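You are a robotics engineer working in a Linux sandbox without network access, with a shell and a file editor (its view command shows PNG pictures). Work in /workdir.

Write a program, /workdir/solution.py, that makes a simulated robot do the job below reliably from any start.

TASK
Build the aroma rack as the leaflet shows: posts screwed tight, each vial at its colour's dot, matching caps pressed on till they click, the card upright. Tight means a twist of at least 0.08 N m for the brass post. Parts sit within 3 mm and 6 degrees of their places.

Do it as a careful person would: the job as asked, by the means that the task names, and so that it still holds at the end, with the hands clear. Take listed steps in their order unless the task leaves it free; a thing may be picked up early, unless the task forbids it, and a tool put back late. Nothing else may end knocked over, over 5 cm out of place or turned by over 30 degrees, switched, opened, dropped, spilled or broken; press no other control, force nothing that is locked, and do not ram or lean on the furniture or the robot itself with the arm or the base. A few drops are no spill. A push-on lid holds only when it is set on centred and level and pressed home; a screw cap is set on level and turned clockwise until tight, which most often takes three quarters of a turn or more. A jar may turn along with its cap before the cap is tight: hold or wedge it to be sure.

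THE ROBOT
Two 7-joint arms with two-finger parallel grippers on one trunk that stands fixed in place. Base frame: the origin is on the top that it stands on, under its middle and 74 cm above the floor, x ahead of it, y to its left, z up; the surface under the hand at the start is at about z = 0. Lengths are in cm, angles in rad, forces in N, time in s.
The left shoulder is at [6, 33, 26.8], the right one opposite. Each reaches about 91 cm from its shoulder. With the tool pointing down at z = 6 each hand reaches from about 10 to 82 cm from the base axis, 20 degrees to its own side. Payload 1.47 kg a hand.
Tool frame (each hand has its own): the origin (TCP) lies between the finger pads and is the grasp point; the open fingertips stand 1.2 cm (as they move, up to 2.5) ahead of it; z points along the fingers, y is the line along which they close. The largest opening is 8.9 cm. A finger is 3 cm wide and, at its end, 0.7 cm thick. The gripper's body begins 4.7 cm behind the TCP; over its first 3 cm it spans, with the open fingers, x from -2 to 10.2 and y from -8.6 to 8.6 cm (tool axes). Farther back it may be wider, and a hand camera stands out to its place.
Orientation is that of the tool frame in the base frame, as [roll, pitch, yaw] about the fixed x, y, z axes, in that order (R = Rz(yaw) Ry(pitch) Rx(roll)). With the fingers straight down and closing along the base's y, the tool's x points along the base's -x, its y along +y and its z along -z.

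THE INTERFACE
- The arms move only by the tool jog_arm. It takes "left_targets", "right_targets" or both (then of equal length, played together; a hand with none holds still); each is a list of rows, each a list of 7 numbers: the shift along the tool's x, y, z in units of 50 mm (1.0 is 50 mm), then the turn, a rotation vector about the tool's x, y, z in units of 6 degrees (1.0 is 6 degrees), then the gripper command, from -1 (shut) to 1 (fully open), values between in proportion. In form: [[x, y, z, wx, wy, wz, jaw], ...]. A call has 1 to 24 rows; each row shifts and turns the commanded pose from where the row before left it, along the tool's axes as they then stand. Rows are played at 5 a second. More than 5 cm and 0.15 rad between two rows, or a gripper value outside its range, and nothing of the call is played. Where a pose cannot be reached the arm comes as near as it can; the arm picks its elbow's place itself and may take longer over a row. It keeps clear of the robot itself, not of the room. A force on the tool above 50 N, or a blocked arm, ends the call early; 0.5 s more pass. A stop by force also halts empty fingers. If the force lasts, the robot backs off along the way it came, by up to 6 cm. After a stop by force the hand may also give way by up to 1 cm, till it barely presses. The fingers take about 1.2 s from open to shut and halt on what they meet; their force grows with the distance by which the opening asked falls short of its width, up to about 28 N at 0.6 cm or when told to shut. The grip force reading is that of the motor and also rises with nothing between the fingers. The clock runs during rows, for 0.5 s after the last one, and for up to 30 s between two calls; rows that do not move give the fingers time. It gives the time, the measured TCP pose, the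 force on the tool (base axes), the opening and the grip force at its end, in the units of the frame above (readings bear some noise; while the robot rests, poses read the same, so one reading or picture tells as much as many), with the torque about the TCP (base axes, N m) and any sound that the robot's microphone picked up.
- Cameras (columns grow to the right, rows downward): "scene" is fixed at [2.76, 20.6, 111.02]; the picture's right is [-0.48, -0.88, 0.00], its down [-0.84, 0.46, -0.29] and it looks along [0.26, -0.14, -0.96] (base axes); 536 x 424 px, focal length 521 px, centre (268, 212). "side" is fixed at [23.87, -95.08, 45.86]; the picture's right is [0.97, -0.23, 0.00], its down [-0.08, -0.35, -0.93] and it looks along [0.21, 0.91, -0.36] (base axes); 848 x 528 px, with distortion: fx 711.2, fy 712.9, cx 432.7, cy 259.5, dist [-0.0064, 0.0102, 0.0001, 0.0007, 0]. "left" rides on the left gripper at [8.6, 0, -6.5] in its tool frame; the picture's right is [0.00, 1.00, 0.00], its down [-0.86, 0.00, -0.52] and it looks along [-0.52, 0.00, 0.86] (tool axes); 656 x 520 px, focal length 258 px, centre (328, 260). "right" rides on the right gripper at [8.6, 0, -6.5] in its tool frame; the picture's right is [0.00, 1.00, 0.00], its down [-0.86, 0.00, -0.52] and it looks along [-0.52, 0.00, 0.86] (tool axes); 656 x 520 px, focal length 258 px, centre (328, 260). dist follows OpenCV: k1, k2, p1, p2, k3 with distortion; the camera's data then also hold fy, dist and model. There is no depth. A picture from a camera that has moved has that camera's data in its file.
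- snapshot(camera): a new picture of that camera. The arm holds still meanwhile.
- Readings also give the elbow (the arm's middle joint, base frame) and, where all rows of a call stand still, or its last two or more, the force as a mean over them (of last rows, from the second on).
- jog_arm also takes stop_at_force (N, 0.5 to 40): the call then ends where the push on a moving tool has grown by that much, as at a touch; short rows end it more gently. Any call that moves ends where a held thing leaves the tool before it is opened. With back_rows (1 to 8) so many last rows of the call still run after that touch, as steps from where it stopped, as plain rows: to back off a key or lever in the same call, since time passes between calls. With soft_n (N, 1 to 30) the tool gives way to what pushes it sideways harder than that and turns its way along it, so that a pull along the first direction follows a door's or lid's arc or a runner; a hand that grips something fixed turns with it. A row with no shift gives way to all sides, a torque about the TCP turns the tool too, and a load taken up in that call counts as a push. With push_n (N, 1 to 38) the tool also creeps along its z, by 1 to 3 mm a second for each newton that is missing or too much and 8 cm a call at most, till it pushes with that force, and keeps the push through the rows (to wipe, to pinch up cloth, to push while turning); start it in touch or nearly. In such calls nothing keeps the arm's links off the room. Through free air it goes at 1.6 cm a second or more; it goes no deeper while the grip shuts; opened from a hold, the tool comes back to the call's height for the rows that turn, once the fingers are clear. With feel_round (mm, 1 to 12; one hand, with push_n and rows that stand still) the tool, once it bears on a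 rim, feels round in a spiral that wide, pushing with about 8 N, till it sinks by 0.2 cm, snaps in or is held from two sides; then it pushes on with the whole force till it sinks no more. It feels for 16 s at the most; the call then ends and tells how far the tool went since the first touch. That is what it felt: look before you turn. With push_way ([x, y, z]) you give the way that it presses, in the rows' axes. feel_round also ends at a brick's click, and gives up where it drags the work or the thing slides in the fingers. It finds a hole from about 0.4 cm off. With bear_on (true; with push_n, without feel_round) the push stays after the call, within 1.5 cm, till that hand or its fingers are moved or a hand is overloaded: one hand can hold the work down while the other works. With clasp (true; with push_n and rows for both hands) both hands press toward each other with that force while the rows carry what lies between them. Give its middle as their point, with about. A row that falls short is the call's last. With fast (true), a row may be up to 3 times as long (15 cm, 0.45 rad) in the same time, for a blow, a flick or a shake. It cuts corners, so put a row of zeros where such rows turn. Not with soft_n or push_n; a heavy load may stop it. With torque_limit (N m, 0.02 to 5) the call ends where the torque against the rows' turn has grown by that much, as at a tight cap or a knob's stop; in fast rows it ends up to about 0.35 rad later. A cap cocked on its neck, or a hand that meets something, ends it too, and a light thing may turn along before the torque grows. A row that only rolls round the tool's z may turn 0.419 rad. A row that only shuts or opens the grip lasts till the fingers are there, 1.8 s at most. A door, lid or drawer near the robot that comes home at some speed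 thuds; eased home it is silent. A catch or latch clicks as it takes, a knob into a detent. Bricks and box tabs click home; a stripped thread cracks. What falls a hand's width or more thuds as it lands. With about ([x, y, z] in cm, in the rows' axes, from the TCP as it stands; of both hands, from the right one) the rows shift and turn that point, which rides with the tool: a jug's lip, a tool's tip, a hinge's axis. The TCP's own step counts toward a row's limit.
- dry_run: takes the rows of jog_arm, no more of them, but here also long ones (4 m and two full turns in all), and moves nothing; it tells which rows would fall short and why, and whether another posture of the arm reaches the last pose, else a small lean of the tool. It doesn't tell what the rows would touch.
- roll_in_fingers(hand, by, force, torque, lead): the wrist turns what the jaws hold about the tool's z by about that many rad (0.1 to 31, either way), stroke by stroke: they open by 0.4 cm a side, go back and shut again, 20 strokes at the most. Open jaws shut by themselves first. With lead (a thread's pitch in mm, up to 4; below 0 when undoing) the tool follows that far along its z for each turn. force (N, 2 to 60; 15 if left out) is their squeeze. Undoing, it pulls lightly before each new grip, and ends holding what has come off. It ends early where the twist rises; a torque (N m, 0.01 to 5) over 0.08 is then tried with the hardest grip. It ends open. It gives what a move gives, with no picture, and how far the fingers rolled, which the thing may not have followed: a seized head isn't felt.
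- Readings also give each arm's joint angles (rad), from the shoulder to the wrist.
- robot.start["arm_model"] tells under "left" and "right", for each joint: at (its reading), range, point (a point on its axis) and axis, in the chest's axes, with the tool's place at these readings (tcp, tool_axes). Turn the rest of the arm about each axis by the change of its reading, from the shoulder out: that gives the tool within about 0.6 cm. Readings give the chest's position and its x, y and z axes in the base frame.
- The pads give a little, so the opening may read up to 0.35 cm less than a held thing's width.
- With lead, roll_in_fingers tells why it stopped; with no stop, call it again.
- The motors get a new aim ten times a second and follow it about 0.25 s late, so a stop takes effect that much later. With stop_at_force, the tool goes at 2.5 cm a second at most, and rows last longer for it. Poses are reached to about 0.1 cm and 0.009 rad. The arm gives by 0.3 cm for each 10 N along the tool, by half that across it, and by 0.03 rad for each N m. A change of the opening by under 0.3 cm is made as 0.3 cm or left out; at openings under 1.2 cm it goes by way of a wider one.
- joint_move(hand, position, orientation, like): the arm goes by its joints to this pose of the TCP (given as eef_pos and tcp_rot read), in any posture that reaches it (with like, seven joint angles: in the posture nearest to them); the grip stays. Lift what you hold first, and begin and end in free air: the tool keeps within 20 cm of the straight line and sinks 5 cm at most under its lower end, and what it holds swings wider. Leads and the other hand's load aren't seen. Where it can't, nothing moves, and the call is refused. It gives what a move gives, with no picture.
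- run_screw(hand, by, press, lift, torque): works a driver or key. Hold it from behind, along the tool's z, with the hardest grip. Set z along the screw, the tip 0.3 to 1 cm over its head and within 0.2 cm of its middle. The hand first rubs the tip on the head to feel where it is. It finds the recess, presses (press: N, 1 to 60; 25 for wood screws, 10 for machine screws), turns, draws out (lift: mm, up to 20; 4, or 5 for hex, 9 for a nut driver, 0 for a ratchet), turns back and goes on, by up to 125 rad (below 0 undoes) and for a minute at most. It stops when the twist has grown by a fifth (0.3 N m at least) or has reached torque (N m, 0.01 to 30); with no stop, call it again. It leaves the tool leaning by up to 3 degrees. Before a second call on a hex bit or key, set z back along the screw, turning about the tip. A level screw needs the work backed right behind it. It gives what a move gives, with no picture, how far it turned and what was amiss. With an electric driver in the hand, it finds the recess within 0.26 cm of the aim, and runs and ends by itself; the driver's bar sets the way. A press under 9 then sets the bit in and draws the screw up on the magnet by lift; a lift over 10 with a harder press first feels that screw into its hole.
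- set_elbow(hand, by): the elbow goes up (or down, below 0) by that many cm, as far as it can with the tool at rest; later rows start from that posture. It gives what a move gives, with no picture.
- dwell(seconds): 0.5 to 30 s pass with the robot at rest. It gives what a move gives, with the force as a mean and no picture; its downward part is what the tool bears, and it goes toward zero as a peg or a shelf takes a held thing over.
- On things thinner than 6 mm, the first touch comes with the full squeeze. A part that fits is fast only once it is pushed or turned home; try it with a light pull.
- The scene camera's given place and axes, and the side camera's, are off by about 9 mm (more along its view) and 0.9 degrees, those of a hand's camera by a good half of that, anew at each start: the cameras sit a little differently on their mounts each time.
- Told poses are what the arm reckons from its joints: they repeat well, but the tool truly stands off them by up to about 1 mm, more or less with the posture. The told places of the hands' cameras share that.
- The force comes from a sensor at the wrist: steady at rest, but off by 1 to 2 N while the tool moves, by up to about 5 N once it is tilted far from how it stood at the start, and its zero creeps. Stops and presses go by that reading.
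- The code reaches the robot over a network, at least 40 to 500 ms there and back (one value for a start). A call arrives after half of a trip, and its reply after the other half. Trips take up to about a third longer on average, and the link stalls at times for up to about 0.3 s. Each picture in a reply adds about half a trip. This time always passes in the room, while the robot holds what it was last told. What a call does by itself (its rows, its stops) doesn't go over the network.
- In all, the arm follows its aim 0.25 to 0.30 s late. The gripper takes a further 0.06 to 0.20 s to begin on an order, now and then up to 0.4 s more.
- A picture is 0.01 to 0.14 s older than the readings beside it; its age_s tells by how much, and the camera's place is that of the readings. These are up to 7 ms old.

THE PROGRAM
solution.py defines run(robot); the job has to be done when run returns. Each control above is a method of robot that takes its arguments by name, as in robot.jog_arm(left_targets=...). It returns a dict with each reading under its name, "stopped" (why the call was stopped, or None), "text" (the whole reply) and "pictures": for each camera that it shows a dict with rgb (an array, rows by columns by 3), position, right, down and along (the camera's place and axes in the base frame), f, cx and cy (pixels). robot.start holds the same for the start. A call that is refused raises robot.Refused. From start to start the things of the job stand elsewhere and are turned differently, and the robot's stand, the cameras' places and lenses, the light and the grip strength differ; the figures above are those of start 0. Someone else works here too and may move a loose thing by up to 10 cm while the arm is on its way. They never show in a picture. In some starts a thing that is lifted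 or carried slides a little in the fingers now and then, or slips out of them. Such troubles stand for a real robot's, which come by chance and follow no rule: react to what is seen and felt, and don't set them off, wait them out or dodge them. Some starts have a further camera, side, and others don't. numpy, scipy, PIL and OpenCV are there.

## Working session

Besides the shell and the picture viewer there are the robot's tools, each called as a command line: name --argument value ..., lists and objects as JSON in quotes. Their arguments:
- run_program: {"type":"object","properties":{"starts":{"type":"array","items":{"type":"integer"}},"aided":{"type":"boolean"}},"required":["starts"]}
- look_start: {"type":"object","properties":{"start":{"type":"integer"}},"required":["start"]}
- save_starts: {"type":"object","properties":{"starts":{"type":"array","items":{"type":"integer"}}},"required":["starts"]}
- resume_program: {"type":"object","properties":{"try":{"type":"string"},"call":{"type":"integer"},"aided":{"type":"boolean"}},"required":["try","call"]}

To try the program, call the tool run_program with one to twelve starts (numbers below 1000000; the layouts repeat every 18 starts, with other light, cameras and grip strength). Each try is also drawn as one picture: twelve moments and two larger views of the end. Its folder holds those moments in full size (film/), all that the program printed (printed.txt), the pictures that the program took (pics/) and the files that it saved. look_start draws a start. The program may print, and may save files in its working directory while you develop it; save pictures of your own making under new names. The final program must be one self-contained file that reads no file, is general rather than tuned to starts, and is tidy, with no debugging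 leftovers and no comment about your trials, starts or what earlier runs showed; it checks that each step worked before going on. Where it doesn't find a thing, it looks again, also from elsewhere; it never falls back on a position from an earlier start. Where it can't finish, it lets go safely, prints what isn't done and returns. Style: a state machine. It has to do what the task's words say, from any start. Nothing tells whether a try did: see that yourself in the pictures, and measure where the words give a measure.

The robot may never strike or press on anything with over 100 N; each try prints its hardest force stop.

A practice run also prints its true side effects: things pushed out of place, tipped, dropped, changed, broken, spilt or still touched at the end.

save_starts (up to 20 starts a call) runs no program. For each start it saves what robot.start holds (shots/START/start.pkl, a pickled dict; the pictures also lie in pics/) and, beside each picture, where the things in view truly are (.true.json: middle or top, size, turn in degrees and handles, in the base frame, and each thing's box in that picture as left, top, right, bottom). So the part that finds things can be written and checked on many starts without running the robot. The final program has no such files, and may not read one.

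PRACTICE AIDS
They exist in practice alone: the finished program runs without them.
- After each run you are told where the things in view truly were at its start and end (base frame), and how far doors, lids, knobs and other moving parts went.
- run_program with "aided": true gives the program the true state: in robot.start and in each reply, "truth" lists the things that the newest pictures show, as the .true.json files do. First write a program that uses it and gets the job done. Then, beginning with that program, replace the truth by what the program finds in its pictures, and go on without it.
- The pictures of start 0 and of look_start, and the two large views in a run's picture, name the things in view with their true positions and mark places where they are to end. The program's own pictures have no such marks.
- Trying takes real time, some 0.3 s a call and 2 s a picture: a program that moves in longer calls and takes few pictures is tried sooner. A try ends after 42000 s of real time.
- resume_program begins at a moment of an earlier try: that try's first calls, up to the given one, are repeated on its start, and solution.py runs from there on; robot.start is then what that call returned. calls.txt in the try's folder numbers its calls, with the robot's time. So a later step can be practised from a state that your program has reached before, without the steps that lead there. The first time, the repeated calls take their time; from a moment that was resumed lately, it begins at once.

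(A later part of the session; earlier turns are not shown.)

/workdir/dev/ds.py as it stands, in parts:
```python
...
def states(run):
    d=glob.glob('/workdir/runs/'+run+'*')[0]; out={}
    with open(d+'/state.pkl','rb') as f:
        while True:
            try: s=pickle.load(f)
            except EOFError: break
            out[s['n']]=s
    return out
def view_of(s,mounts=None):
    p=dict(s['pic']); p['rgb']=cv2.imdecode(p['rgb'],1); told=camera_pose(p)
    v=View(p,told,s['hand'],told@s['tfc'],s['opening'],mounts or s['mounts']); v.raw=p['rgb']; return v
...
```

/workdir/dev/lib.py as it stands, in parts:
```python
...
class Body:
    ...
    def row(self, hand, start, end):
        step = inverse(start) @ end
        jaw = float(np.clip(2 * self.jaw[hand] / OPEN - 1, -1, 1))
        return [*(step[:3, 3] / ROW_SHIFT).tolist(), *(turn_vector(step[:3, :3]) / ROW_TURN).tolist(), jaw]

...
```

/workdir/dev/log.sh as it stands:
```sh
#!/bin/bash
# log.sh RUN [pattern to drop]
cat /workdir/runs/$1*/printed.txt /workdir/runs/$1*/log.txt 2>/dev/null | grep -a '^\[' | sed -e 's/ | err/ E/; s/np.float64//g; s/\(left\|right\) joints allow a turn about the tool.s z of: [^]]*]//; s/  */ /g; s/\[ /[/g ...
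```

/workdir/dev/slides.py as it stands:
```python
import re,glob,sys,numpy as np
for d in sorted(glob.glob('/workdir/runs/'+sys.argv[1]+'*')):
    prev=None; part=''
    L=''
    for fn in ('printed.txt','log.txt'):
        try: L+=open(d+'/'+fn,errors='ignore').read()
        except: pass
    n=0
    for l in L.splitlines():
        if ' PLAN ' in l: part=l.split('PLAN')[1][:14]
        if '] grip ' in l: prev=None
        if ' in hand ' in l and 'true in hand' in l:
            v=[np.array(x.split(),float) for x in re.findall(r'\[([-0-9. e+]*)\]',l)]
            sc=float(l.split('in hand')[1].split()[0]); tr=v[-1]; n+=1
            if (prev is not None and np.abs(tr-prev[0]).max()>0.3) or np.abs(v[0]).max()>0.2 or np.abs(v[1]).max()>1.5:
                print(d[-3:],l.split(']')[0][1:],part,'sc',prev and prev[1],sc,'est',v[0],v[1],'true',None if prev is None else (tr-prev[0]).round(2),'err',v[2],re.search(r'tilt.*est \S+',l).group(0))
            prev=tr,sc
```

run_program --starts '[379,380,381,383,384,386,387,389,391,392,394,395]' --aided true

```text
start 379: the program ran to its end; ended at 1661 s after 827 calls; force stops 0; side effects: none; picture: runs/024_start379/film.png
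truly, at the start (base frame, cm): aroma rack base middle [15.1, 0.4, 2.6], turned 98.0 degrees; holed rail middle [44.7, 11.6, 1.4], turned -44.0 degrees; cherry vial middle [27.1, 26.3, 5.8], turned -91.0 degrees; lemon vial middle [24.2, 33.4, 5.8], turned -91.0 degrees; mint vial middle [34.1, 26.3, 5.8], turned -91.0 degrees; violet vial middle [17.2, 33.4, 5.8], turned -91.0 degrees; pepper vial middle [31.2, 33.3, 5.8], turned -91.0 degrees; key card middle [38.5, -26.8, 5.4], turned -91.0 degrees; brass post middle [9.7, 24.0, 0.8], turned 116.0 degrees; brass post middle [9.0, -21.3, 0.8], turned -86.0 degrees; red vial cap middle [22.9, -32.0, 1.8], turned 49.0 degrees; yellow vial cap middle [26.6, -23.7, 1.8], turned -91.0 degrees; green vial cap middle [30.5, -30.7, 1.8], turned -91.0 degrees; purple vial cap middle [33.1, -23.7, 1.8], turned -91.0 degrees; black vial cap middle [17.5, -35.0, 1.8], turned 111.0 degrees; beige work board middle [29.3, 1.3, 1.6], turned -91.0 degrees
truly, at the end (base frame, cm): aroma rack base middle [28.4, 1.5, 2.6], turned 100.0 degrees; holed rail middle [28.8, -2.5, 7.8], turned 100.0 degrees; cherry vial middle [30.3, -11.1, 7.0], turned -136.0 degrees; lemon vial middle [29.6, -6.8, 7.0], turned -10.0 degrees; mint vial middle [28.8, -2.5, 7.0], turned -103.0 degrees; violet vial middle [28.0, 1.8, 7.0], turned -172.0 degrees; pepper vial middle [27.2, 6.2, 7.0], turned -46.0 degrees; key card middle [25.6, 15.5, 7.6], turned 100.0 degrees; brass post middle [26.6, 9.9, 5.9], turned 96.0 degrees; red vial cap middle [30.3, -11.1, 11.6], turned 44.0 degrees; yellow vial cap middle [29.6, -6.8, 11.6], turned 115.0 degrees; green vial cap middle [28.8, -2.5, 11.6], turned 32.0 degrees; purple vial cap middle [28.0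, 1.8, 11.6], turned 9.0 degrees; black vial cap middle [27.2, 6.2, 11.6], turned 60.0 degrees
The aroma rack is built.

start 380: the program ran to its end; ended at 2898 s after 1810 calls; force stops 0; side effects: none; picture: runs/024_start380/film.png
truly, at the start (base frame, cm): aroma rack base middle [20.4, 2.2, 2.6], turned -90.0 degrees; holed rail middle [42.2, -9.0, 1.4], turned 178.0 degrees; cherry vial middle [28.2, 27.2, 5.8], turned -90.0 degrees; lemon vial middle [25.2, 34.2, 5.8], turned -90.0 degrees; mint vial middle [35.2, 27.2, 5.8], turned -90.0 degrees; violet vial middle [18.2, 34.2, 5.8], turned -90.0 degrees; pepper vial middle [32.2, 34.2, 5.8], turned -90.0 degrees; key card middle [40.2, -25.8, 5.4], turned -90.0 degrees; brass post middle [12.4, 23.0, 0.8], turned -87.0 degrees; brass post middle [16.3, -24.1, 1.7], turned -144.0 degrees; red vial cap middle [25.2, -29.8, 1.8], turned -90.0 degrees; yellow vial cap middle [27.6, -24.3, 1.8], turned 103.0 degrees; green vial cap middle [37.0, -27.5, 1.8], turned -33.0 degrees; purple vial cap middle [34.7, -22.8, 1.8], turned -90.0 degrees; black vial cap middle [23.3, -34.0, 1.8], turned 88.0 degrees; beige work board middle [30.7, 2.2, 1.6], turned -90.0 degrees
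truly, at the end (base frame, cm): aroma rack base middle [20.6, 2.1, 2.6], turned -90.0 degrees; holed rail middle [20.9, 6.0, 7.8], turned -90.0 degrees; cherry vial middle [20.8, 14.8, 7.0], turned 163.0 degrees; lemon vial middle [20.8, 10.5, 7.0], turned 4.0 degrees; mint vial middle [20.8, 6.0, 7.0], turned -165.0 degrees; violet vial middle [20.8, 1.7, 7.0], turned -30.0 degrees; pepper vial middle [20.9, -2.8, 7.0], turned -150.0 degrees; key card middle [44.3, -25.8, 1.5], turned -90.0 degrees; brass post middle [20.9, -6.5, 5.9], turned -26.0 degrees; brass post middle [20.8, 18.7, 5.9], turned 156.0 degrees; red vial cap middle [20.8, 14.8, 11.6], turned 60.0 degrees; yellow vial cap middle [20.8, 10.5, 11.6], turned 136.0 degrees; green vial cap middle [20.8, 6.0, 11.6], turned -153.0 degrees; purple vial cap middle [20.8, 1.7, 11.6], turned 45.0 degrees; black vial cap middle [20.9, -2.8, 11.6], turned 149.0 degrees
truly, parts that move: door lever turns from 0 (shut) to 40 (open) degrees: -0 at the start, -0 to -0 on the way, -0 at the end
Not done (the card could not be fitted): card.

start 381: the program ran to its end; ended at 355 s after 155 calls; force stops 0; side effects: none; picture: runs/024_start381/film.png
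truly, at the start (base frame, cm): aroma rack base middle [20.4, 2.2, 2.6], turned -90.0 degrees; holed rail middle [33.0, -1.2, 1.4], turned 85.0 degrees; cherry vial middle [28.2, 27.2, 5.8], turned -90.0 degrees; lemon vial middle [25.2, 34.2, 5.8], turned -90.0 degrees; mint vial middle [35.2, 27.2, 5.8], turned -90.0 degrees; violet vial middle [18.2, 34.2, 5.8], turned -90.0 degrees; pepper vial middle [32.2, 34.2, 5.8], turned -90.0 degrees; key card middle [40.2, -25.8, 5.4], turned -90.0 degrees; brass post middle [12.8, 24.7, 1.1], turned -145.0 degrees; brass post middle [21.3, -19.5, 1.7], turned 150.0 degrees; red vial cap middle [25.2, -29.8, 1.8], turned -90.0 degrees; yellow vial cap middle [26.1, -21.6, 1.8], turned -93.0 degrees; green vial cap middle [30.4, -33.8, 1.8], turned 11.0 degrees; purple vial cap middle [32.6, -26.1, 1.8], turned -67.0 degrees; black vial cap middle [18.2, -29.8, 1.8], turned -90.0 degrees; beige work board middle [30.7, 2.2, 1.6], turned -90.0 degrees
truly, at the end (base frame, cm): aroma rack base middle [20.3, 2.0, 2.6], turned -90.0 degrees; holed rail middle [33.0, -1.2, 1.4], turned 85.0 degrees; cherry vial middle [28.2, 27.2, 5.8], turned -90.0 degrees; lemon vial middle [25.2, 34.2, 5.8], turned -90.0 degrees; mint vial middle [35.2, 27.2, 5.8], turned -90.0 degrees; violet vial middle [18.2, 34.2, 5.8], turned -90.0 degrees; pepper vial middle [32.2, 34.2, 5.8], turned -90.0 degrees; key card middle [40.2, -25.8, 5.4], turned -90.0 degrees; brass post middle [10.3, 27.2, 0.8], turned -45.0 degrees; brass post middle [20.6, 18.6, 5.9], turned -161.0 degrees; red vial cap middle [25.2, -29.8, 1.8], turned -90.0 degrees; yellow vial cap middle [26.1, -21.6, 1.8], turned -93.0 degrees; green vial cap middle [30.4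, -33.8, 1.8], turned 11.0 degrees; purple vial cap middle [32.6, -26.1, 1.8], turned -67.0 degrees; black vial cap middle [18.2, -29.8, 1.8], turned -90.0 degrees
Not done (the post 2 cannot be gripped): post 2, rail, red vial, yellow vial, green vial, purple vial, black vial, red cap, yellow cap, green cap, purple cap, black cap, card.

start 383: the program ran to its end; ended at 1103 s after 568 calls; force stops 0; side effects: none; picture: runs/024_start383/film.png
truly, at the start (base frame, cm): aroma rack base middle [20.4, -7.8, 2.6], turned -90.0 degrees; holed rail middle [41.1, 2.6, 1.4], turned 139.0 degrees; cherry vial middle [28.2, 17.2, 5.8], turned -90.0 degrees; lemon vial middle [25.2, 24.2, 5.8], turned -90.0 degrees; mint vial middle [35.2, 17.2, 5.8], turned -90.0 degrees; violet vial middle [18.2, 24.2, 5.8], turned -90.0 degrees; pepper vial middle [32.2, 24.2, 5.8], turned -90.0 degrees; key card middle [40.2, -35.8, 5.4], turned -90.0 degrees; brass post middle [10.9, 14.3, 0.8], turned 102.0 degrees; brass post middle [21.2, -35.9, 1.7], turned -32.0 degrees; red vial cap middle [25.3, -44.1, 1.8], turned -147.0 degrees; yellow vial cap middle [27.4, -34.1, 1.8], turned 101.0 degrees; green vial cap middle [36.4, -39.8, 1.8], turned -91.0 degrees; purple vial cap middle [36.5, -34.6, 1.8], turned 64.0 degrees; black vial cap middle [18.2, -39.8, 1.8], turned -90.0 degrees; aroma rack leaflet middle [58.2, -42.3, 13.3], turned -89.0 degrees
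truly, at the end (base frame, cm): aroma rack base middle [20.4, -7.7, 2.6], turned -90.0 degrees; holed rail middle [20.8, -3.6, 7.8], turned 90.0 degrees; cherry vial middle [20.7, 5.1, 7.0], turned 104.0 degrees; lemon vial middle [20.7, 0.7, 7.0], turned 175.0 degrees; mint vial middle [20.8, -3.6, 7.0], turned -165.0 degrees; violet vial middle [20.8, -8.1, 7.0], turned -31.0 degrees; pepper vial middle [20.8, -12.5, 7.0], turned -90.0 degrees; key card middle [20.8, -22.0, 7.6], turned -90.0 degrees; brass post middle [20.7, -16.3, 5.9], turned 161.0 degrees; brass post middle [20.7, 8.9, 5.9], turned -148.0 degrees; red vial cap middle [20.7, 5.1, 11.6], turned 168.0 degrees; yellow vial cap middle [20.7, 0.7, 11.6], turned -170.0 degrees; green vial cap middle [20.8, -3.6, 11.6], turned 29.0 degrees; purple vial cap middle [20.8, -8.1, 11.6], turned -176.0 degrees; black vial cap middle [20.8, -12.5, 11.6], turned 1.0 degrees
The aroma rack is built.

start 384: the program ran to its end; ended at 1027 s after 534 calls; force stops 0; side effects: none; picture: runs/024_start384/film.png
truly, at the start (base frame, cm): aroma rack base middle [12.0, -1.0, 2.4], turned -92.0 degrees; holed rail middle [45.8, -5.1, 1.3], turned -160.0 degrees; cherry vial middle [26.8, 18.1, 5.8], turned -89.0 degrees; lemon vial middle [23.6, 25.1, 5.8], turned -89.0 degrees; mint vial middle [33.8, 18.2, 5.8], turned -89.0 degrees; violet vial middle [16.6, 25.0, 5.8], turned -89.0 degrees; pepper vial middle [30.6, 25.2, 5.8], turned -89.0 degrees; key card middle [39.7, -34.7, 5.4], turned -89.0 degrees; brass post middle [19.3, 18.0, 3.7], turned -89.0 degrees; brass post middle [22.6, -33.9, 1.7], turned 136.0 degrees; red vial cap middle [25.2, -43.6, 1.8], turned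 -53.0 degrees; yellow vial cap middle [26.1, -25.9, 1.8], turned 0.0 degrees; green vial cap middle [33.6, -41.7, 1.8], turned 127.0 degrees; purple vial cap middle [34.1, -31.8, 1.8], turned -89.0 degrees; black vial cap middle [-5.0, -32.4, 0.9], turned -50.0 degrees; aroma rack leaflet middle [57.7, -46.8, 13.3], turned -90.0 degrees
truly, at the end (base frame, cm): aroma rack base middle [25.7, -4.8, 2.6], turned -109.0 degrees; holed rail middle [27.3, -1.2, 7.8], turned -109.0 degrees; cherry vial middle [30.2, 7.2, 7.0], turned -153.0 degrees; lemon vial middle [28.8, 3.0, 7.0], turned 104.0 degrees; mint vial middle [27.3, -1.1, 7.0], turned -165.0 degrees; violet vial middle [25.8, -5.3, 7.0], turned -48.0 degrees; pepper vial middle [24.4, -9.5, 7.0], turned -59.0 degrees; key card middle [21.2, -18.5, 7.6], turned -109.0 degrees; brass post middle [23.1, -13.0, 5.9], turned 166.0 degrees; brass post middle [31.4, 10.7, 5.9], turned -9.0 degrees; red vial cap middle [30.2, 7.2, 11.6], turned 15.0 degrees; yellow vial cap middle [28.8, 3.0, 11.6], turned -19.0 degrees; green vial cap middle [27.3, -1.1, 11.6], turned -42.0 degrees; purple vial cap middle [25.8, -5.3, 11.6], turned -49.0 degrees; black vial cap middle [24.4, -9.5, 11.6], turned 15.0 degrees
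The aroma rack is built.

start 386: the program ran to its end; ended at 1412 s after 684 calls; force stops 0; side effects: none; picture: runs/024_start386/film.png
truly, at the start (base frame, cm): aroma rack base middle [15.5, 3.7, 2.6], turned 104.0 degrees; holed rail middle [32.9, -4.9, 1.4], turned -77.0 degrees; cherry vial middle [28.2, 27.2, 5.8], turned -90.0 degrees; lemon vial middle [25.2, 34.2, 5.8], turned -90.0 degrees; mint vial middle [35.2, 27.2, 5.8], turned -90.0 degrees; violet vial middle [18.2, 34.2, 5.8], turned -90.0 degrees; pepper vial middle [32.2, 34.2, 5.8], turned -90.0 degrees; key card middle [40.2, -25.8, 5.4], turned -90.0 degrees; brass post middle [18.0, 28.5, 1.7], turned 113.0 degrees; brass post middle [9.6, -23.5, 0.8], turned 3.0 degrees; red vial cap middle [23.1, -33.2, 1.8], turned 175.0 degrees; yellow vial cap middle [26.9, -26.3, 1.8], turned 48.0 degrees; green vial cap middle [32.2, -29.8, 1.8], turned -90.0 degrees; purple vial cap middle [34.7, -22.8, 1.8], turned -90.0 degrees; black vial cap middle [17.2, -28.6, 1.8], turned 1.0 degrees; beige work board middle [30.7, 2.2, 1.6], turned -90.0 degrees
truly, at the end (base frame, cm): aroma rack base middle [19.7, 2.5, 2.6], turned 90.0 degrees; holed rail middle [19.5, -1.6, 7.8], turned -90.0 degrees; cherry vial middle [19.6, -10.4, 7.0], turned -149.0 degrees; lemon vial middle [19.5, -5.9, 7.0], turned -119.0 degrees; mint vial middle [19.5, -1.5, 7.0], turned 135.0 degrees; violet vial middle [19.5, 2.9, 7.0], turned -149.0 degrees; pepper vial middle [19.4, 7.2, 7.0], turned 104.0 degrees; key card middle [19.3, 16.8, 7.6], turned 90.0 degrees; brass post middle [19.5, -14.1, 5.9], turned -175.0 degrees; brass post middle [19.4, 11.1, 5.9], turned -119.0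 degrees; red vial cap middle [19.6, -10.4, 11.6], turned 159.0 degrees; yellow vial cap middle [19.5, -5.9, 11.6], turned 85.0 degrees; green vial cap middle [19.5, -1.5, 11.6], turned -119.0 degrees; purple vial cap middle [19.5, 2.9, 11.6], turned -149.0 degrees; black vial cap middle [19.4, 7.2, 11.6], turned -74.0 degrees
The aroma rack is built.

start 387: the program ran to its end; ended at 1184 s after 573 calls; force stops 0; side effects: none; picture: runs/024_start387/film.png
truly, at the start (base frame, cm): aroma rack base middle [20.4, 2.2, 2.6], turned -90.0 degrees; holed rail middle [46.7, 12.6, 1.4], turned 40.0 degrees; cherry vial middle [28.2, 27.2, 5.8], turned -90.0 degrees; lemon vial middle [25.2, 34.2, 5.8], turned -90.0 degrees; mint vial middle [35.2, 27.2, 5.8], turned -90.0 degrees; violet vial middle [18.2, 34.2, 5.8], turned -90.0 degrees; pepper vial middle [32.2, 34.2, 5.8], turned -90.0 degrees; key card middle [40.2, -25.8, 5.4], turned -90.0 degrees; brass post middle [12.2, 22.8, 0.8], turned 115.0 degrees; brass post middle [12.0, -19.6, 1.0], turned 138.0 degrees; red vial cap middle [25.2, -29.8, 1.8], turned -90.0 degrees; yellow vial cap middle [28.0, -25.4, 1.8], turned 23.0 degrees; green vial cap middle [32.3, -32.4, 1.8], turned -148.0 degrees; purple vial cap middle [34.7, -22.8, 1.8], turned -90.0 degrees; black vial cap middle [18.2, -29.8, 1.8], turned -90.0 degrees; aroma rack leaflet middle [57.7, -36.8, 13.3], turned -90.0 degrees
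truly, at the end (base frame, cm): aroma rack base middle [26.6, 1.9, 2.6], turned -90.0 degrees; holed rail middle [27.0, 6.0, 7.8], turned -90.0 degrees; cherry vial middle [27.0, 14.7, 7.0], turned 104.0 degrees; lemon vial middle [27.0, 10.3, 7.0], turned -120.0 degrees; mint vial middle [27.0, 5.9, 7.0], turned -76.0 degrees; violet vial middle [27.0, 1.6, 7.0], turned -1.0 degrees; pepper vial middle [26.9, -2.8, 7.0], turned 91.0 degrees; key card middle [26.8, -12.4, 7.6], turned -90.0 degrees; brass post middle [26.9, -6.7, 5.9], turned -4.0 degrees; brass post middle [27.0, 18.5, 5.9], turned 177.0 degrees; red vial cap middle [27.0, 14.7, 11.6], turned -165.0 degrees; yellow vial cap middle [27.0, 10.3, 11.6], turned 67.0 degrees; green vial cap middle [27.0, 5.9, 11.6], turned -104.0 degrees; purple vial cap middle [27.0, 1.6, 11.6], turned -1.0 degrees; black vial cap middle [26.9, -2.8, 11.6], turned -120.0 degrees
The aroma rack is built.

start 389: the program ran to its end; ended at 1122 s after 563 calls; force stops 0; side effects: none; picture: runs/024_start389/film.png
truly, at the start (base frame, cm): aroma rack base middle [18.9, -2.1, 2.6], turned -118.0 degrees; holed rail middle [52.7, -13.8, 1.3], turned 176.0 degrees; cherry vial middle [33.2, 22.2, 5.8], turned -90.0 degrees; lemon vial middle [30.2, 29.2, 5.8], turned -90.0 degrees; mint vial middle [40.2, 22.2, 5.8], turned -90.0 degrees; violet vial middle [23.2, 29.2, 5.8], turned -90.0 degrees; pepper vial middle [37.2, 29.2, 5.8], turned -90.0 degrees; key card middle [45.2, -30.8, 5.4], turned -90.0 degrees; brass post middle [21.2, 21.8, 1.7], turned 180.0 degrees; brass post middle [27.6, -24.7, 1.7], turned -123.0 degrees; red vial cap middle [30.2, -34.8, 1.8], turned -90.0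 degrees; yellow vial cap middle [34.5, -29.9, 1.8], turned -72.0 degrees; green vial cap middle [41.8, -35.1, 1.8], turned 153.0 degrees; purple vial cap middle [40.0, -26.7, 1.8], turned 163.0 degrees; black vial cap middle [25.6, -36.0, 1.8], turned -130.0 degrees; beige work board middle [35.7, -2.8, 1.6], turned -90.0 degrees
truly, at the end (base frame, cm): aroma rack base middle [29.6, -0.8, 2.6], turned -90.0 degrees; holed rail middle [29.9, 3.1, 7.8], turned -90.0 degrees; cherry vial middle [29.9, 11.9, 7.0], turned -167.0 degrees; lemon vial middle [29.9, 7.5, 7.0], turned 105.0 degrees; mint vial middle [29.9, 3.2, 7.0], turned 87.0 degrees; violet vial middle [29.8, -1.2, 7.0], turned 90.0 degrees; pepper vial middle [29.8, -5.6, 7.0], turned 105.0 degrees; key card middle [29.9, -15.2, 7.6], turned -90.0 degrees; brass post middle [29.9, 15.8, 5.9], turned 35.0 degrees; brass post middle [29.8, -9.4, 5.9], turned 171.0 degrees; red vial cap middle [29.9, 11.9, 11.6], turned 60.0 degrees; yellow vial cap middle [29.9, 7.5, 11.6], turned -27.0 degrees; green vial cap middle [29.9, 3.2, 11.6], turned -103.0 degrees; purple vial cap middle [29.8, -1.2, 11.6], turned -106.0 degrees; black vial cap middle [29.8, -5.6, 11.6], turned -68.0 degrees
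The aroma rack is built.

start 391: the program ran to its end; ended at 2337 s after 1192 calls; force stops 0; side effects: none; picture: runs/024_start391/film.png
truly, at the start (base frame, cm): aroma rack base middle [14.0, 0.3, 1.7], turned 91.0 degrees; holed rail middle [39.0, -8.5, 1.4], turned -69.0 degrees; cherry vial middle [33.2, 22.2, 5.8], turned -90.0 degrees; lemon vial middle [30.2, 29.2, 5.8], turned -90.0 degrees; mint vial middle [40.2, 22.2, 5.8], turned -90.0 degrees; violet vial middle [23.2, 29.2, 5.8], turned -90.0 degrees; pepper vial middle [37.2, 29.2, 5.8], turned -90.0 degrees; key card middle [45.2, -30.8, 5.4], turned -90.0 degrees; brass post middle [28.6, 24.2, 1.7], turned 166.0 degrees; brass post middle [23.6, -24.7, 1.7], turned -113.0 degrees; red vial cap middle [30.2, -34.8, 1.8], turned -90.0 degrees; yellow vial cap middle [34.9, -31.6, 1.8], turned 142.0 degrees; green vial cap middle [37.4, -40.3, 1.8], turned -45.0 degrees; purple vial cap middle [39.7, -27.8, 1.8], turned -90.0 degrees; black vial cap middle [25.0, -38.3, 1.8], turned -156.0 degrees; beige work board middle [35.7, -2.8, 1.6], turned -90.0 degrees
truly, at the end (base frame, cm): aroma rack base middle [25.7, -0.5, 2.6], turned 91.0 degrees; holed rail middle [25.5, -4.5, 7.8], turned -89.0 degrees; cherry vial middle [25.6, -13.4, 7.0], turned -134.0 degrees; lemon vial middle [25.5, -9.0, 7.0], turned -76.0 degrees; mint vial middle [25.5, -4.6, 7.0], turned 172.0 degrees; violet vial middle [25.5, -0.1, 7.0], turned 98.0 degrees; pepper vial middle [25.4, 4.3, 7.0], turned 103.0 degrees; key card middle [48.7, -30.4, 1.7], turned -90.0 degrees; brass post middle [25.6, -17.1, 5.9], turned 71.0 degrees; brass post middle [25.3, 8.1, 5.9], turned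 -54.0 degrees; red vial cap middle [25.6, -13.4, 11.6], turned -179.0 degrees; yellow vial cap middle [25.5, -9.0, 11.6], turned 33.0 degrees; green vial cap middle [25.5, -4.6, 11.6], turned 1.0 degrees; purple vial cap middle [25.5, -0.1, 11.6], turned 178.0 degrees; black vial cap middle [25.4, 4.3, 11.6], turned 101.0 degrees
Not done (the card is nowhere to be seen): card.

start 392: the program ran to its end; ended at 749 s after 259 calls; force stops 0; side effects: none; picture: runs/024_start392/film.png
truly, at the start (base frame, cm): aroma rack base middle [19.3, 1.1, 2.6], turned -90.0 degrees; holed rail middle [34.1, 0.0, 1.4], turned 75.0 degrees; cherry vial middle [27.0, 26.1, 5.8], turned -90.0 degrees; lemon vial middle [24.0, 33.1, 5.8], turned -90.0 degrees; mint vial middle [34.0, 26.1, 5.8], turned -90.0 degrees; violet vial middle [17.0, 33.1, 5.8], turned -90.0 degrees; pepper vial middle [31.0, 33.1, 5.8], turned -90.0 degrees; key card middle [39.2, -26.9, 5.4], turned -90.0 degrees; brass post middle [11.3, 23.4, 1.1], turned -180.0 degrees; brass post middle [16.9, -23.2, 1.7], turned 51.0 degrees; red vial cap middle [22.2, -34.0, 1.8], turned 1.0 degrees; yellow vial cap middle [26.7, -21.5, 1.8], turned 62.0 degrees; green vial cap middle [35.6, -34.4, 1.8], turned -47.0 degrees; purple vial cap middle [35.0, -24.2, 1.8], turned -173.0 degrees; black vial cap middle [18.5, -29.2, 1.8], turned 46.0 degrees; aroma rack leaflet middle [57.4, -36.4, 13.3], turned -89.0 degrees
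truly, at the end (base frame, cm): aroma rack base middle [19.2, 1.0, 2.6], turned -90.0 degrees; holed rail middle [34.1, 0.0, 1.4], turned 75.0 degrees; cherry vial middle [27.0, 26.1, 5.8], turned -90.0 degrees; lemon vial middle [24.0, 33.1, 5.8], turned -90.0 degrees; mint vial middle [34.0, 26.1, 5.8], turned -90.0 degrees; violet vial middle [17.0, 33.1, 5.8], turned -90.0 degrees; pepper vial middle [31.0, 33.1, 5.8], turned -90.0 degrees; key card middle [39.2, -26.9, 5.4], turned -90.0 degrees; brass post middle [11.3, 23.7, 1.1], turned 124.0 degrees; brass post middle [19.4, 17.6, 5.9], turned -136.0 degrees; red vial cap middle [22.2, -34.0, 1.8], turned 1.0 degrees; yellow vial cap middle [26.7, -21.5, 1.8], turned 62.0 degrees; green vial cap middle [35.6, -34.4, 1.8], turned -47.0 degrees; purple vial cap middle [35.0, -24.2, 1.8], turned -173.0 degrees; black vial cap middle [18.5, -29.2, 1.8], turned 46.0 degrees
Not done (the post 2 could not be fitted): post 2, rail, red vial, yellow vial, green vial, purple vial, black vial, red cap, yellow cap, green cap, purple cap, black cap, card.

start 394: the program ran to its end; ended at 904 s after 456 calls; force stops 0; side effects: none; picture: runs/024_start394/film.png
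truly, at the start (base frame, cm): aroma rack base middle [13.9, 4.6, 1.7], turned -89.0 degrees; holed rail middle [44.7, 11.9, 1.4], turned -80.0 degrees; cherry vial middle [33.2, 32.2, 5.8], turned -90.0 degrees; lemon vial middle [30.2, 39.2, 5.8], turned -90.0 degrees; mint vial middle [40.2, 32.2, 5.8], turned -90.0 degrees; violet vial middle [23.2, 39.2, 5.8], turned -90.0 degrees; pepper vial middle [37.2, 39.2, 5.8], turned -90.0 degrees; key card middle [45.2, -20.8, 5.4], turned -90.0 degrees; brass post middle [22.0, 32.0, 1.7], turned 145.0 degrees; brass post middle [27.8, -16.6, 1.7], turned -164.0 degrees; red vial cap middle [30.2, -24.8, 1.8], turned -90.0 degrees; yellow vial cap middle [35.8, -18.5, 1.8], turned 153.0 degrees; green vial cap middle [38.8, -25.6, 1.8], turned 7.0 degrees; purple vial cap middle [41.2, -15.5, 1.8], turned -21.0 degrees; black vial cap middle [25.5, -23.2, 1.8], turned -165.0 degrees; beige work board middle [35.7, 7.2, 1.6], turned -90.0 degrees
truly, at the end (base frame, cm): aroma rack base middle [31.4, 7.3, 2.6], turned -70.0 degrees; holed rail middle [32.9, 11.9, 3.6], turned 72.0 degrees; cherry vial middle [33.2, 32.2, 5.8], turned -90.0 degrees; lemon vial middle [30.2, 39.2, 5.8], turned -90.0 degrees; mint vial middle [40.2, 32.2, 5.8], turned -90.0 degrees; violet vial middle [23.2, 39.2, 5.8], turned -90.0 degrees; pepper vial middle [37.2, 39.2, 5.8], turned -90.0 degrees; key card middle [45.2, -20.8, 5.4], turned -90.0 degrees; brass post middle [26.1, 23.0, 5.9], turned 130.0 degrees; brass post middle [34.6, -0.7, 5.9], turned -170.0 degrees; red vial cap middle [30.2, -24.8, 1.8], turned -90.0 degrees; yellow vial cap middle [35.8, -18.5, 1.8], turned 153.0 degrees; green vial cap middle [38.8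, -25.6, 1.8], turned 7.0 degrees; purple vial cap middle [41.2, -15.5, 1.8], turned -21.0 degrees; black vial cap middle [25.5, -23.2, 1.8], turned -165.0 degrees
Not done (the rail is nowhere to be seen): rail, red vial, yellow vial, green vial, purple vial, black vial, red cap, yellow cap, green cap, purple cap, black cap, card.

start 395: the program ran to its end; ended at 1173 s after 564 calls; force stops 0; side effects: none; picture: runs/024_start395/film.png
truly, at the start (base frame, cm): aroma rack base middle [20.4, 2.2, 2.6], turned -90.0 degrees; holed rail middle [44.2, 1.6, 1.4], turned -39.0 degrees; cherry vial middle [28.2, 27.2, 5.8], turned -90.0 degrees; lemon vial middle [25.2, 34.2, 5.8], turned -90.0 degrees; mint vial middle [35.2, 27.2, 5.8], turned -90.0 degrees; violet vial middle [18.2, 34.2, 5.8], turned -90.0 degrees; pepper vial middle [32.2, 34.2, 5.8], turned -90.0 degrees; key card middle [40.2, -25.8, 5.4], turned -90.0 degrees; brass post middle [12.5, 24.3, 1.1], turned -81.0 degrees; brass post middle [16.6, -22.5, 1.7], turned 164.0 degrees; red vial cap middle [24.0, -34.4, 1.8], turned -35.0 degrees; yellow vial cap middle [28.6, -26.0, 1.8], turned -164.0 degrees; green vial cap middle [30.4, -31.5, 1.8], turned 13.0 degrees; purple vial cap middle [34.2, -27.1, 1.8], turned 90.0 degrees; black vial cap middle [17.7, -31.1, 1.8], turned 38.0 degrees; beige work board middle [30.7, 2.2, 1.6], turned -90.0 degrees
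truly, at the end (base frame, cm): aroma rack base middle [25.5, -1.9, 2.6], turned -80.0 degrees; holed rail middle [25.2, 2.1, 7.8], turned -80.0 degrees; cherry vial middle [23.6, 10.7, 7.0], turned -5.0 degrees; lemon vial middle [24.4, 6.4, 7.0], turned -170.0 degrees; mint vial middle [25.1, 2.1, 7.0], turned -126.0 degrees; violet vial middle [25.9, -2.3, 7.0], turned 9.0 degrees; pepper vial middle [26.6, -6.6, 7.0], turned 69.0 degrees; key card middle [28.2, -16.0, 7.6], turned -81.0 degrees; brass post middle [27.2, -10.3, 5.9], turned 164.0 degrees; brass post middle [23.0, 14.5, 5.9], turned -157.0 degrees; red vial cap middle [23.6, 10.7, 11.6], turned -161.0 degrees; yellow vial cap middle [24.4, 6.4, 11.6], turned -80.0 degrees; green vial cap middle [25.1, 2.1, 11.6], turned -52.0 degrees; purple vial cap middle [25.9, -2.3, 11.6], turned -65.0 degrees; black vial cap middle [26.6, -6.6, 11.6], turned -102.0 degrees
The aroma rack is built.
```

```bash
cd /workdir/dev; for r in ../runs/024*; do echo ${r: -3}; ./log.sh $(basename $r) | grep 'TROUBLE\|REFUSED\|visit\|doubt' | sed -e 's/^\[[^]]*\]//; s/ from \[.*//; s/\(doubt [a-z]* [a-z0-9]*\).*/\1/' | sort | uniq -c | cut -c1-140; done; python slides.py 024
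```

```text
379
      1  REFUSED left
      1  REFUSED right
      1  TROUBLE insert the right arm was stopped: stopped (right hand): the held thing left the tool; 
      1  TROUBLE put_back the black vial has slipped out of the fingers 
      1  TROUBLE put_back the post 2 has slipped out of the fingers 
      1  TROUBLE put_back the yellow vial has slipped out of the fingers 
      4  TROUBLE take the black vial is not between the fingers 
      1  TROUBLE take the right hand was stopped: stopped in row 2 (right hand): the held thing left the tool; 
      1  TROUBLE take the right hand was stopped: stopped in row 4 (right hand): the held thing left the tool; 
      1  TROUBLE take the yellow cap has left its place 
380
      1  REFUSED left
      1  TROUBLE choose the card could not be fitted 
      1  TROUBLE insert the card does not go down to its place 
      1  TROUBLE put_back the card does not go down to its place 
      4  TROUBLE take the card is not at its place 
      3  TROUBLE take the card is not between the fingers 
      1  TROUBLE take the post 2 could not be reached 
      3  visit the left arm has no free way 
      4  visit the right arm has no free way 
381
      1  REFUSED left
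      1  REFUSED right
      1  TROUBLE plan the post 2 cannot be gripped 
383
      1  REFUSED left
384
      1  REFUSED left
      3  REFUSED right
      1  TROUBLE take joint_move was refused: it found no way there; nothing moved 
      1  TROUBLE take the red cap is not at its place 
386
      1  TROUBLE survey the cameras could not be calibrated 
      1  TROUBLE take the left arm has no free way 
      1  TROUBLE take the yellow cap has left its place 
      1  visit the left arm has no free way 
387
      1  REFUSED left
389
      1  REFUSED right
      1  TROUBLE take the post 2 has left its place 
391
      1  TROUBLE insert the right hand was stopped: stopped in row 5 (right hand): the force on the tool changed by as much as was asked; 
      1  TROUBLE locate the card is nowhere to be seen 
      1  TROUBLE put_back the base has slipped out of the fingers 
      1  TROUBLE put_back the card does not go down to its place 
      6  TROUBLE take the card is not at its place 
      1  TROUBLE take the right hand was stopped: stopped in row 4 (right hand): the held thing left the tool; 
      7  visit the left arm has no free way 
      1  visit the right arm has no free way 
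392
      1  REFUSED right
      1  TROUBLE choose the post 2 could not be fitted 
     16  TROUBLE take the right arm has no free way 
     23  visit the right arm has no free way 
394
      1  TROUBLE insert the right arm was stopped: stopped (right hand): the held thing left the tool; 
      1  TROUBLE locate the rail is nowhere to be seen 
      1  TROUBLE put_back the rail has slipped out of the fingers 
      1  visit the left arm has no free way 
395
      1  TROUBLE take the right arm has no free way 
      1  visit the right arm has no free way 
379 109 204s p33  post 1 [[-0.7 sc 0.72 0.75 est [ 0.01 -0.   -0.24] [-1.000e-02  1.403e+01 -2.000e-02] true [0.05 0.02 0.05] err [ 0.07  0.02 -0.44] tilt 95 est 105.1
379 334 781s p91  red vial seat sc 0.57 0.72 est [-0.23 -0.    0.48] [ 0.   -1.59  0.  ] true [ 0.02 -0.01  0.36] err [ 0.02 -0.07 -0.04] tilt 1 est 1.9
379 678 1416s p189  yellow cap se sc 0.74 0.71 est [ 0.13 -0.   -0.11] [ 0.    5.93 -0.  ] true [-0.02 -0.01 -0.09] err [0.04 0.04 0.09] tilt 1 est 6.0
380 525 1029s p148  card seat rig sc 0.79 0.51 est [-0.    0.02  0.  ] [-0.12 -0.03  0.05] true [0.04 0.06 1.48] err [-0.13 -0.09  1.57] tilt 0 est 0.5
383 521 1036s p147  black cap sea sc 0.72 0.58 est [-0.    0.   -0.22] [ 0.   -0.06 -0.  ] true [ 0.04  0.03 -0.25] err [ 0.05 -0.1   0.01] tilt 0 est 0.4
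391 524 1186s p151  card seat rig sc 0.4 0.36 est [-0.   -0.01 -0.  ] [ 0.05 -0.03 -0.02] true [-0.01  0.    2.1 ] err [ 0.08 -0.09  2.11] tilt 0 est 0.4
391 555 1233s p161  card seat rig sc 0.42 0.52 est [-2.48  0.   -0.07] [-1.000e-02 -1.921e+01  2.000e-02] true [-0.01 -0.09 -0.01] err [ 0.46 -1.04  1.84] tilt 5 est 19.4
392 131 259s p39  post 1 [[ -0. sc 0.64 0.75 est [ 0.2  -0.    0.16] [0.01 3.87 0.02] true [-0.02  0.08  0.07] err [0.11 0.11 0.38] tilt 4 est 4.6
```

```bash
cd /workdir/dev; for r in 380 391; do ./log.sh 024_start$r | grep -A14 -m1 'PLAN card' | cut -c1-170; done; ./log.sh 024_start394 | grep -A14 -m1 'PLAN rail' | cut -c1-170
```

```text
[512 1008s p144] PLAN card seat right 0.61 0.00 0.32 6.00 
[517 1019s p145] confirm card 0.79 [-0. 0.01 0. ] E [-0.08 -0.07 0.08] tilt 0 est 0.6
[520 1024s p146] confirm card 0.75 [-0. 0.01 0. ] E [-0.08 -0.06 0.08] tilt 0 est 0.6
[521 1026s p146] grip 0.23 24.30 [1.41 -0.93 1.15] 
[522 1026s p147] in hand 0.79 [0. 0.03 0. ] [-0.07 -0.01 0.06] 0.23 E [-0.09 -0.06 0.07] tilt 0 est 0.5 true in hand [0.03 0.07 4.61]
[525 1029s p148] in hand 0.51 [-0. 0.02 0. ] [-0.12 -0.03 0.05] 0.23 E [-0.13 -0.09 1.57] tilt 0 est 0.5 true in hand [0.07 0.13 6.09]
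[528 1032s p149] in hand 0.59 [-0. 0.01 0. ] [-0.08 -0. 0.03] 0.23 E [0.01 -0.12 1.61] tilt 0 est 0.2 true in hand [0.09 -0.02 6.12]
[528 1032s p149] confirm base 0.83 [0.01 -0.04 0. ] E [0.03 -0.04 -0.55] tilt 0 est 0.1
[530 1037s p150] in hand 0.66 [-0. 0. -0.] [-0.02 -0. 0.06] 0.23 E [0.05 -0.13 1.55] tilt 0 est 0.1 true in hand [0.09 -0.05 6.08]
[530 1037s p150] confirm base 0.59 [-0.02 -0.01 0. ] E [0.01 -0.06 -0.55] tilt 0 est 0.1
[532 1040s p150] lowered ((0.0), (0.0)) [0.03 0.07 1.55] [1.2 -0.9 1.7] 
[533 1040s p151] in hand 0.72 [0. -0. 0.] [0.04 0.01 0.03] 0.23 E [0.04 -0.1 1.62] tilt 0 est 0.2 true in hand [0.06 -0.06 6.13]
[536 1043s p151] lowered ((0.1), (0.0)) [-0.02 -0.07 1.56] [1.9 -1.2 2. ] 
[537 1043s p152] in hand 0.46 [-0. 0. 0.] [-0.02 -0.01 -0.01] 0.23 E [-0.05 -0.1 1.61] tilt 0 est 0.5 true in hand [0.08 0.04 6.14]
[540 1046s p152] lowered ((-0.1), (0.0)) [0.01 0.05 1.57] [2. 0.7 1.8] 
[512 1164s p147] PLAN card seat right 1.14 0.00 0.29 6.00 
[515 1172s p148] confirm card 0.53 [-0. -0.03 0. ] E [0.05 -0.05 0.05] tilt 0 est 0.2
[518 1178s p149] confirm card 0.51 [-0.01 -0.03 0. ] E [0.03 -0.08 0.05] tilt 0 est 0.2
[520 1182s p149] grip 0.28 24.30 [-1.2 0.73 0.26] 
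[521 1182s p150] in hand 0.40 [0.01 -0.03 0. ] [0.09 0. -0.06] 0.28 E [0.05 -0.09 0.06] tilt 0 est 0.2 true in hand [0.12 -0.07 4.57]
[524 1186s p151] in hand 0.36 [-0. -0.01 -0. ] [0.05 -0.03 -0.02] 0.24 E [0.08 -0.09 2.11] tilt 0 est 0.4 true in hand [0.11 -0.07 6.67]
[527 1193s p152] in hand 0.45 [-0. -0.01 -0.01] [0.09 -0.01 -0.03] 0.24 E [-0. 0.09 2.11] tilt 0 est 0.2 true in hand [0.14 -0.03 6.61]
[527 1193s p152] confirm base 0.78 [0. 0.02 0. ] E [0.05 -0.02 -0.56] tilt 0 est 0.1
[528 1198s p152] TROUBLE insert the right hand was stopped: stopped in row 5 (right hand): the force on the tool changed by as much as was asked; 
[532 1208s p153] in hand 0.47 [-0. -0. -0.] [0.01 -0.02 -0.02] 0.24 E [0.01 -0.1 2.11] tilt 0 est 0.3 true in hand [0.14 -0.08 6.59]
[533 1211s p153] lowered ((0.0), (0.0)) [0.06 -0.03 3.26] [-0.1 0.3 0.5] 
[534 1211s p154] in hand 0.27 [-0. -0. 0.] [0.01 -0.03 -0.02] 0.24 E [0.11 -0.06 2.08] tilt 1 est 0.2 true in hand [0.07 -0.15 6.61]
[536 1214s p154] lowered ((0.1), (0.0)) [0.03 -0.1 3.25] [0.2 0.7 0.6] 
[537 1214s p155] in hand 0.33 [0. -0. -0.] [0. 0.01 0.01] 0.24 E [0.2 -0.1 2.1] tilt 2 est 0.4 true in hand [0.13 -0.26 6.6 ]
[539 1217s p155] lowered ((-0.1), (0.0)) [0.04 0.11 3.24] [0.4 0.7 0.5] 
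[271 622s p76] PLAN rail seat right 0.54 0.00 0.27 10.61 
[274 628s p77] confirm rail 0.89 [-0.12 -0.06 0. ] E [-0.02 0.05 -0.05] tilt 0 est 0.0
[277 636s p78] confirm rail 0.83 [0.02 0.02 0. ] E [-0. 0.07 -0.04] tilt 0 est 0.0
[278 638s p78] grip 3.99 26.70 [-0.54 0.14 0.54] 
[279 638s p79] in hand 0.78 [0.04 0.03 0. ] [-0.02 0.05 -0.05] 3.99 E [-0.01 0.08 -0.04] tilt 0 est 0.1 true in hand [0.1 -0.01 2.06]
[282 641s p80] in hand 0.76 [-0. 0. 0.01] [-0. -0.03 0. ] 3.99 E [-0.04 0.13 -0.02] tilt 0 est 0.1 true in hand [0.15 0.01 2.11]
[283 645s p80] TROUBLE insert the right arm was stopped: stopped (right hand): the held thing left the tool; 
[283 645s p80] TROUBLE put_back the rail has slipped out of the fingers 
[397 817s p115] visit the left arm has no free way 
[454 900s p131] TROUBLE locate the rail is nowhere to be seen 
[456 904s p131] END 
```

```bash
cd /workdir/dev; python - <<'E'
from ds import *
ims=[]
for run,ns in (('024_start380',(147,148,149)),('024_start391',(150,151,152))):
    S=states(run); row=[]
    for n in ns:
        s=S[n]; v=view_of(s); row.append(cv2.resize(np.ascontiguousarray(v.raw[150:420,218:438,::-1]),None,fx=2,fy=2,interpolation=cv2.INTER_CUBIC))
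    ims.append(np.hstack(row))
cv2.imwrite('/workdir/v/a.png',np.vstack(ims))
E
```

```text
(no output)
```

View /workdir/v/a.png

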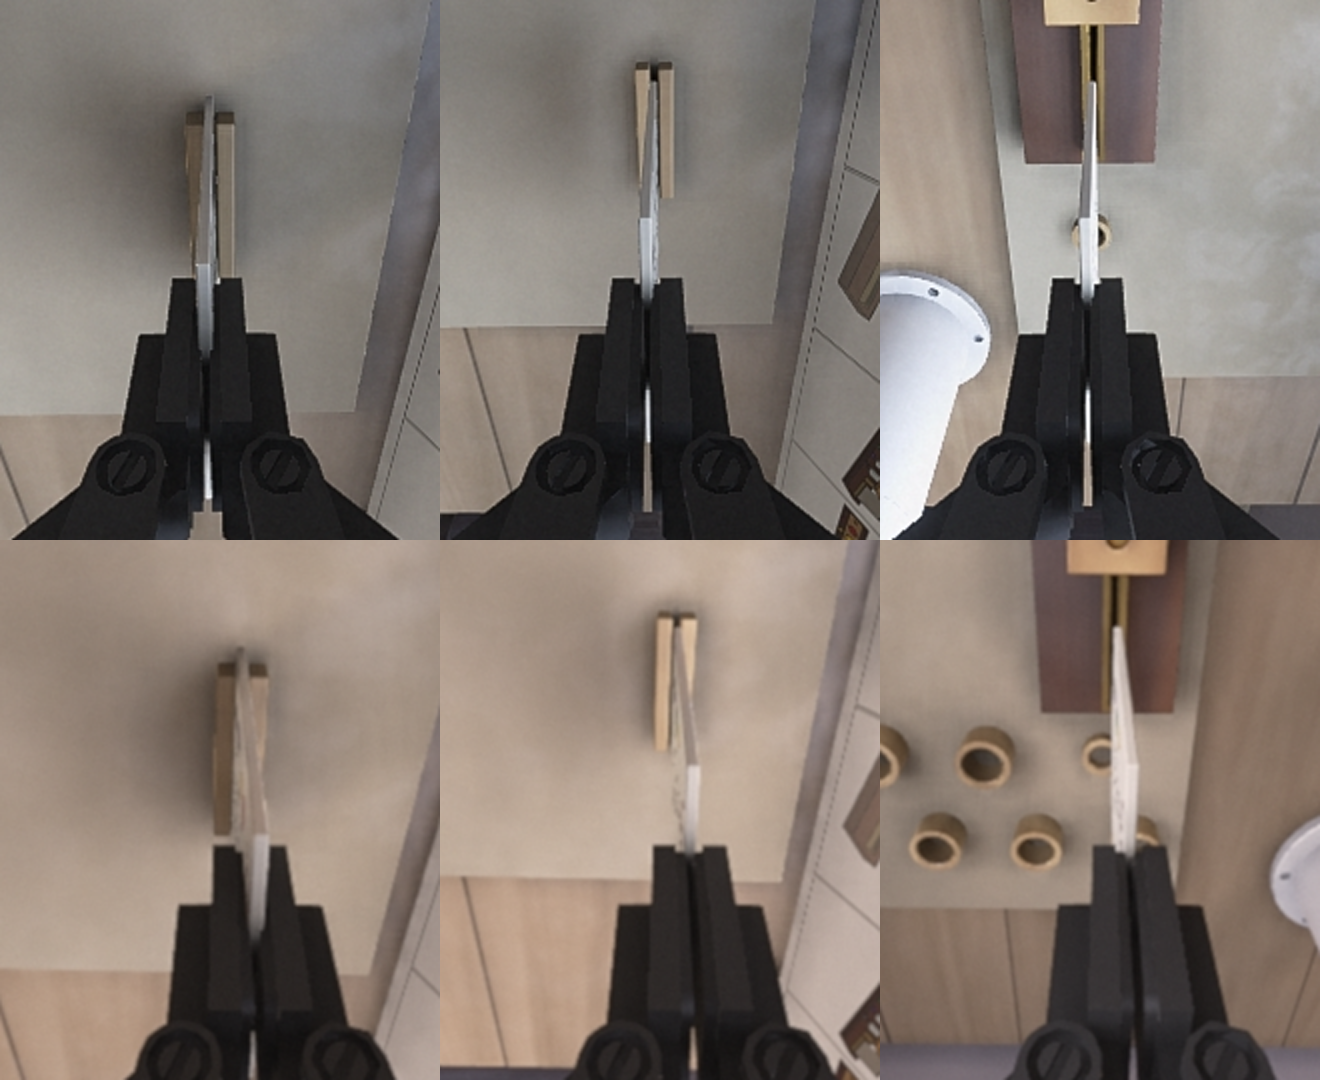

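```bash
cd /workdir/dev; for r in ../runs/02[014]*; do ./log.sh $(basename $r) | grep -A8 -m1 'PLAN card' | grep 'grip\|in hand' | head -3 | sed -e 's/.*grip/grip/; s/.*true in hand//' | tr '\n' ' '; echo ${r: -3}; done | grep grip; ./log.sh 024_start379 | grep -B7 -A3 '^\[334 ' | cut -c1-160; ./log.sh 024_start379 | grep -B3 'left the tool' | cut -c1-160
```

```text
grip 0.25 24.20 [0.58 0.19 0.69]   [0.1 0.01 4.55]  [0.11 -0.06 4.53] 360
grip 0.23 24.20 [-0.47 -1.16 -0.52]   [0.13 -0.04 4.6 ]  [0.13 0. 4.61] 364
grip 0.24 24.80 [-0.17 -0.52 -0.13]   [0.09 -0.05 4.59]  [0.06 0.01 4.61] 367
grip 0.25 24.50 [-0.48 0.44 0.92]   [0.02 0.01 4.63]  [0.01 -0.02 4.67] 370
grip 0.24 24.60 [0.84 -0.07 0.11]   [0.15 -0.04 4.59]  [0.1 -0.03 4.62] 372
grip 0.23 24.40 [-0.05 -0.86 0.11]   [0.06 -0. 4.58]  [0.05 0.07 4.58] 379
grip 0.23 24.30 [1.41 -0.93 1.15]   [0.03 0.07 4.61]  [0.07 0.13 6.09] 380
grip 0.23 24.20 [0.42 1.01 0.36]   [0.1 0.04 4.53]  [0.06 -0.05 4.48] 383
grip 0.23 24.60 [-0.22 0.45 1.46]   [-0.07 0.04 4.54]  [-0.06 -0.01 4.47] 384
grip 0.28 24.60 [-0.23 -0.62 -0.2 ]   [0.07 0.02 4.55]  [0.03 0.01 4.54] 386
grip 0.24 24.50 [-0.56 -0.43 -0.15]   [0.04 0.03 4.57]  [-0.01 -0.01 4.52] 387
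grip 0.23 25.20 [0.21 -0.48 -0.65]   [-0. -0.04 4.51]  [-0.03 -0.01 4.54] 389
grip 0.28 24.30 [-1.2 0.73 0.26]   [0.12 -0.07 4.57]  [0.11 -0.07 6.67] 391
grip 0.25 25.00 [0.32 -1.27 0.13]   [0.07 0.02 4.58]  [-0.03 -0.02 4.58] 395
[319 754s p86] verify 0.93 [0.07 -0.02 0.03] E [-0.04 -0. -0. ] tilt 0 est 0.2
[319 754s p86] PLAN red vial seat right 0.55 0.00 0.28 12.43 
[322 759s p87] confirm red vial 0.74 [-0.05 -0.01 -0. ] E [-0.09 0.07 -0.06] tilt 0 est 0.9
[325 768s p88] confirm red vial 0.68 [0.02 -0.06 0. ] E [-0.07 0.02 -0.06] tilt 0 est 0.8
[327 772s p88] grip 2.37 28.10 [0.25 -0.76 0.1 ] 
[328 772s p89] in hand 0.61 [-0.01 -0.05 -0. ] [0.04 -0.05 0. ] 2.37 E [-0.06 -0.03 -0.06] tilt 0 est 0.7 true in hand [-0.08 0.02 4.53]
[331 776s p90] in hand 0.57 [-0. -0. -0.01] [0. -0.02 0. ] 2.37 E [-0.07 0.01 0.05] tilt 0 est 0.7 true in hand [-0.11 -0.01 4.64]
[334 781s p91] in hand 0.72 [-0.23 -0. 0.48] [0. -1.59 0. ] 2.37 E [0.02 -0.07 -0.04] tilt 1 est 1.9 true in hand [-0.09 -0.02 5. ]
[334 781s p91] confirm base 0.83 [0.07 -0.02 0. ] E [0.08 -0.01 -0.57] tilt 0 est 0.1
[336 783s p92] in hand 0.74 [0. -0. -0.] [0. 0. 0.] 2.37 E [-0.01 -0.08 -0.04] tilt 0 est 0.3 true in hand [-0.07 -0.01 5. ]
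[336 783s p92] confirm base 0.83 [-0.01 0.02 0. ] E [0.06 0. -0.57] tilt 0 est 0.1
[338 790s p92] lowered ((0.0), (0.0)) [0.02 0.08 -0.03] [0.1 -0.5 0.2] 
[189 436s p53] confirm post 2 0.81 [-0.01 0.06 0.07] E [0.03 -0.12 0.04] tilt 90 est 89.3
[191 440s p53] grip 1.61 28.00 [0.14 -0.97 0.03] 
[192 440s p54] in hand 0.75 [0.01 -0.01 -0.01] [-0.01 0.11 -0.02] 1.61 E [-0.04 -0.17 0.07] tilt 90 est 89.4 true in hand [0.58 0.04 2.37]
[193 442s p54] TROUBLE take the right hand was stopped: stopped in row 4 (right hand): the held thing left the tool; 
--
[347 809s p95] confirm yellow vial 0.73 [-0.03 -0.02 -0. ] E [-0.06 -0.04 -0.04] tilt 0 est 0.1
[349 812s p95] grip 2.39 27.80 [0.12 -0.64 0.24] 
[350 812s p96] in hand 0.58 [0.04 -0.06 0. ] [-0.02 -0.04 0. ] 2.39 E [0.02 -0.04 -0.01] tilt 0 est 0.1 true in hand [-0.07 -0.02 4.56]
[352 815s p96] TROUBLE take the right hand was stopped: stopped in row 2 (right hand): the held thing left the tool; 
--
[434 969s p121] grip 2.37 27.80 [-0.56 -0.96 0.33] 
[435 969s p122] in hand 0.60 [0. -0.09 0. ] [-0.01 -0.05 -0. ] 2.37 E [-0.05 -0.01 -0.04] tilt 1 est 0.3 true in hand [0.04 0.02 4.56]
[438 972s p123] in hand 0.59 [-0.01 -0. 0.01] [-0. -0.05 -0. ] 2.37 E [-0.03 0.02 0.06] tilt 1 est 0.3 true in hand [-0.02 0.02 4.66]
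[439 975s p123] TROUBLE insert the right arm was stopped: stopped (right hand): the held thing left the tool; 
```

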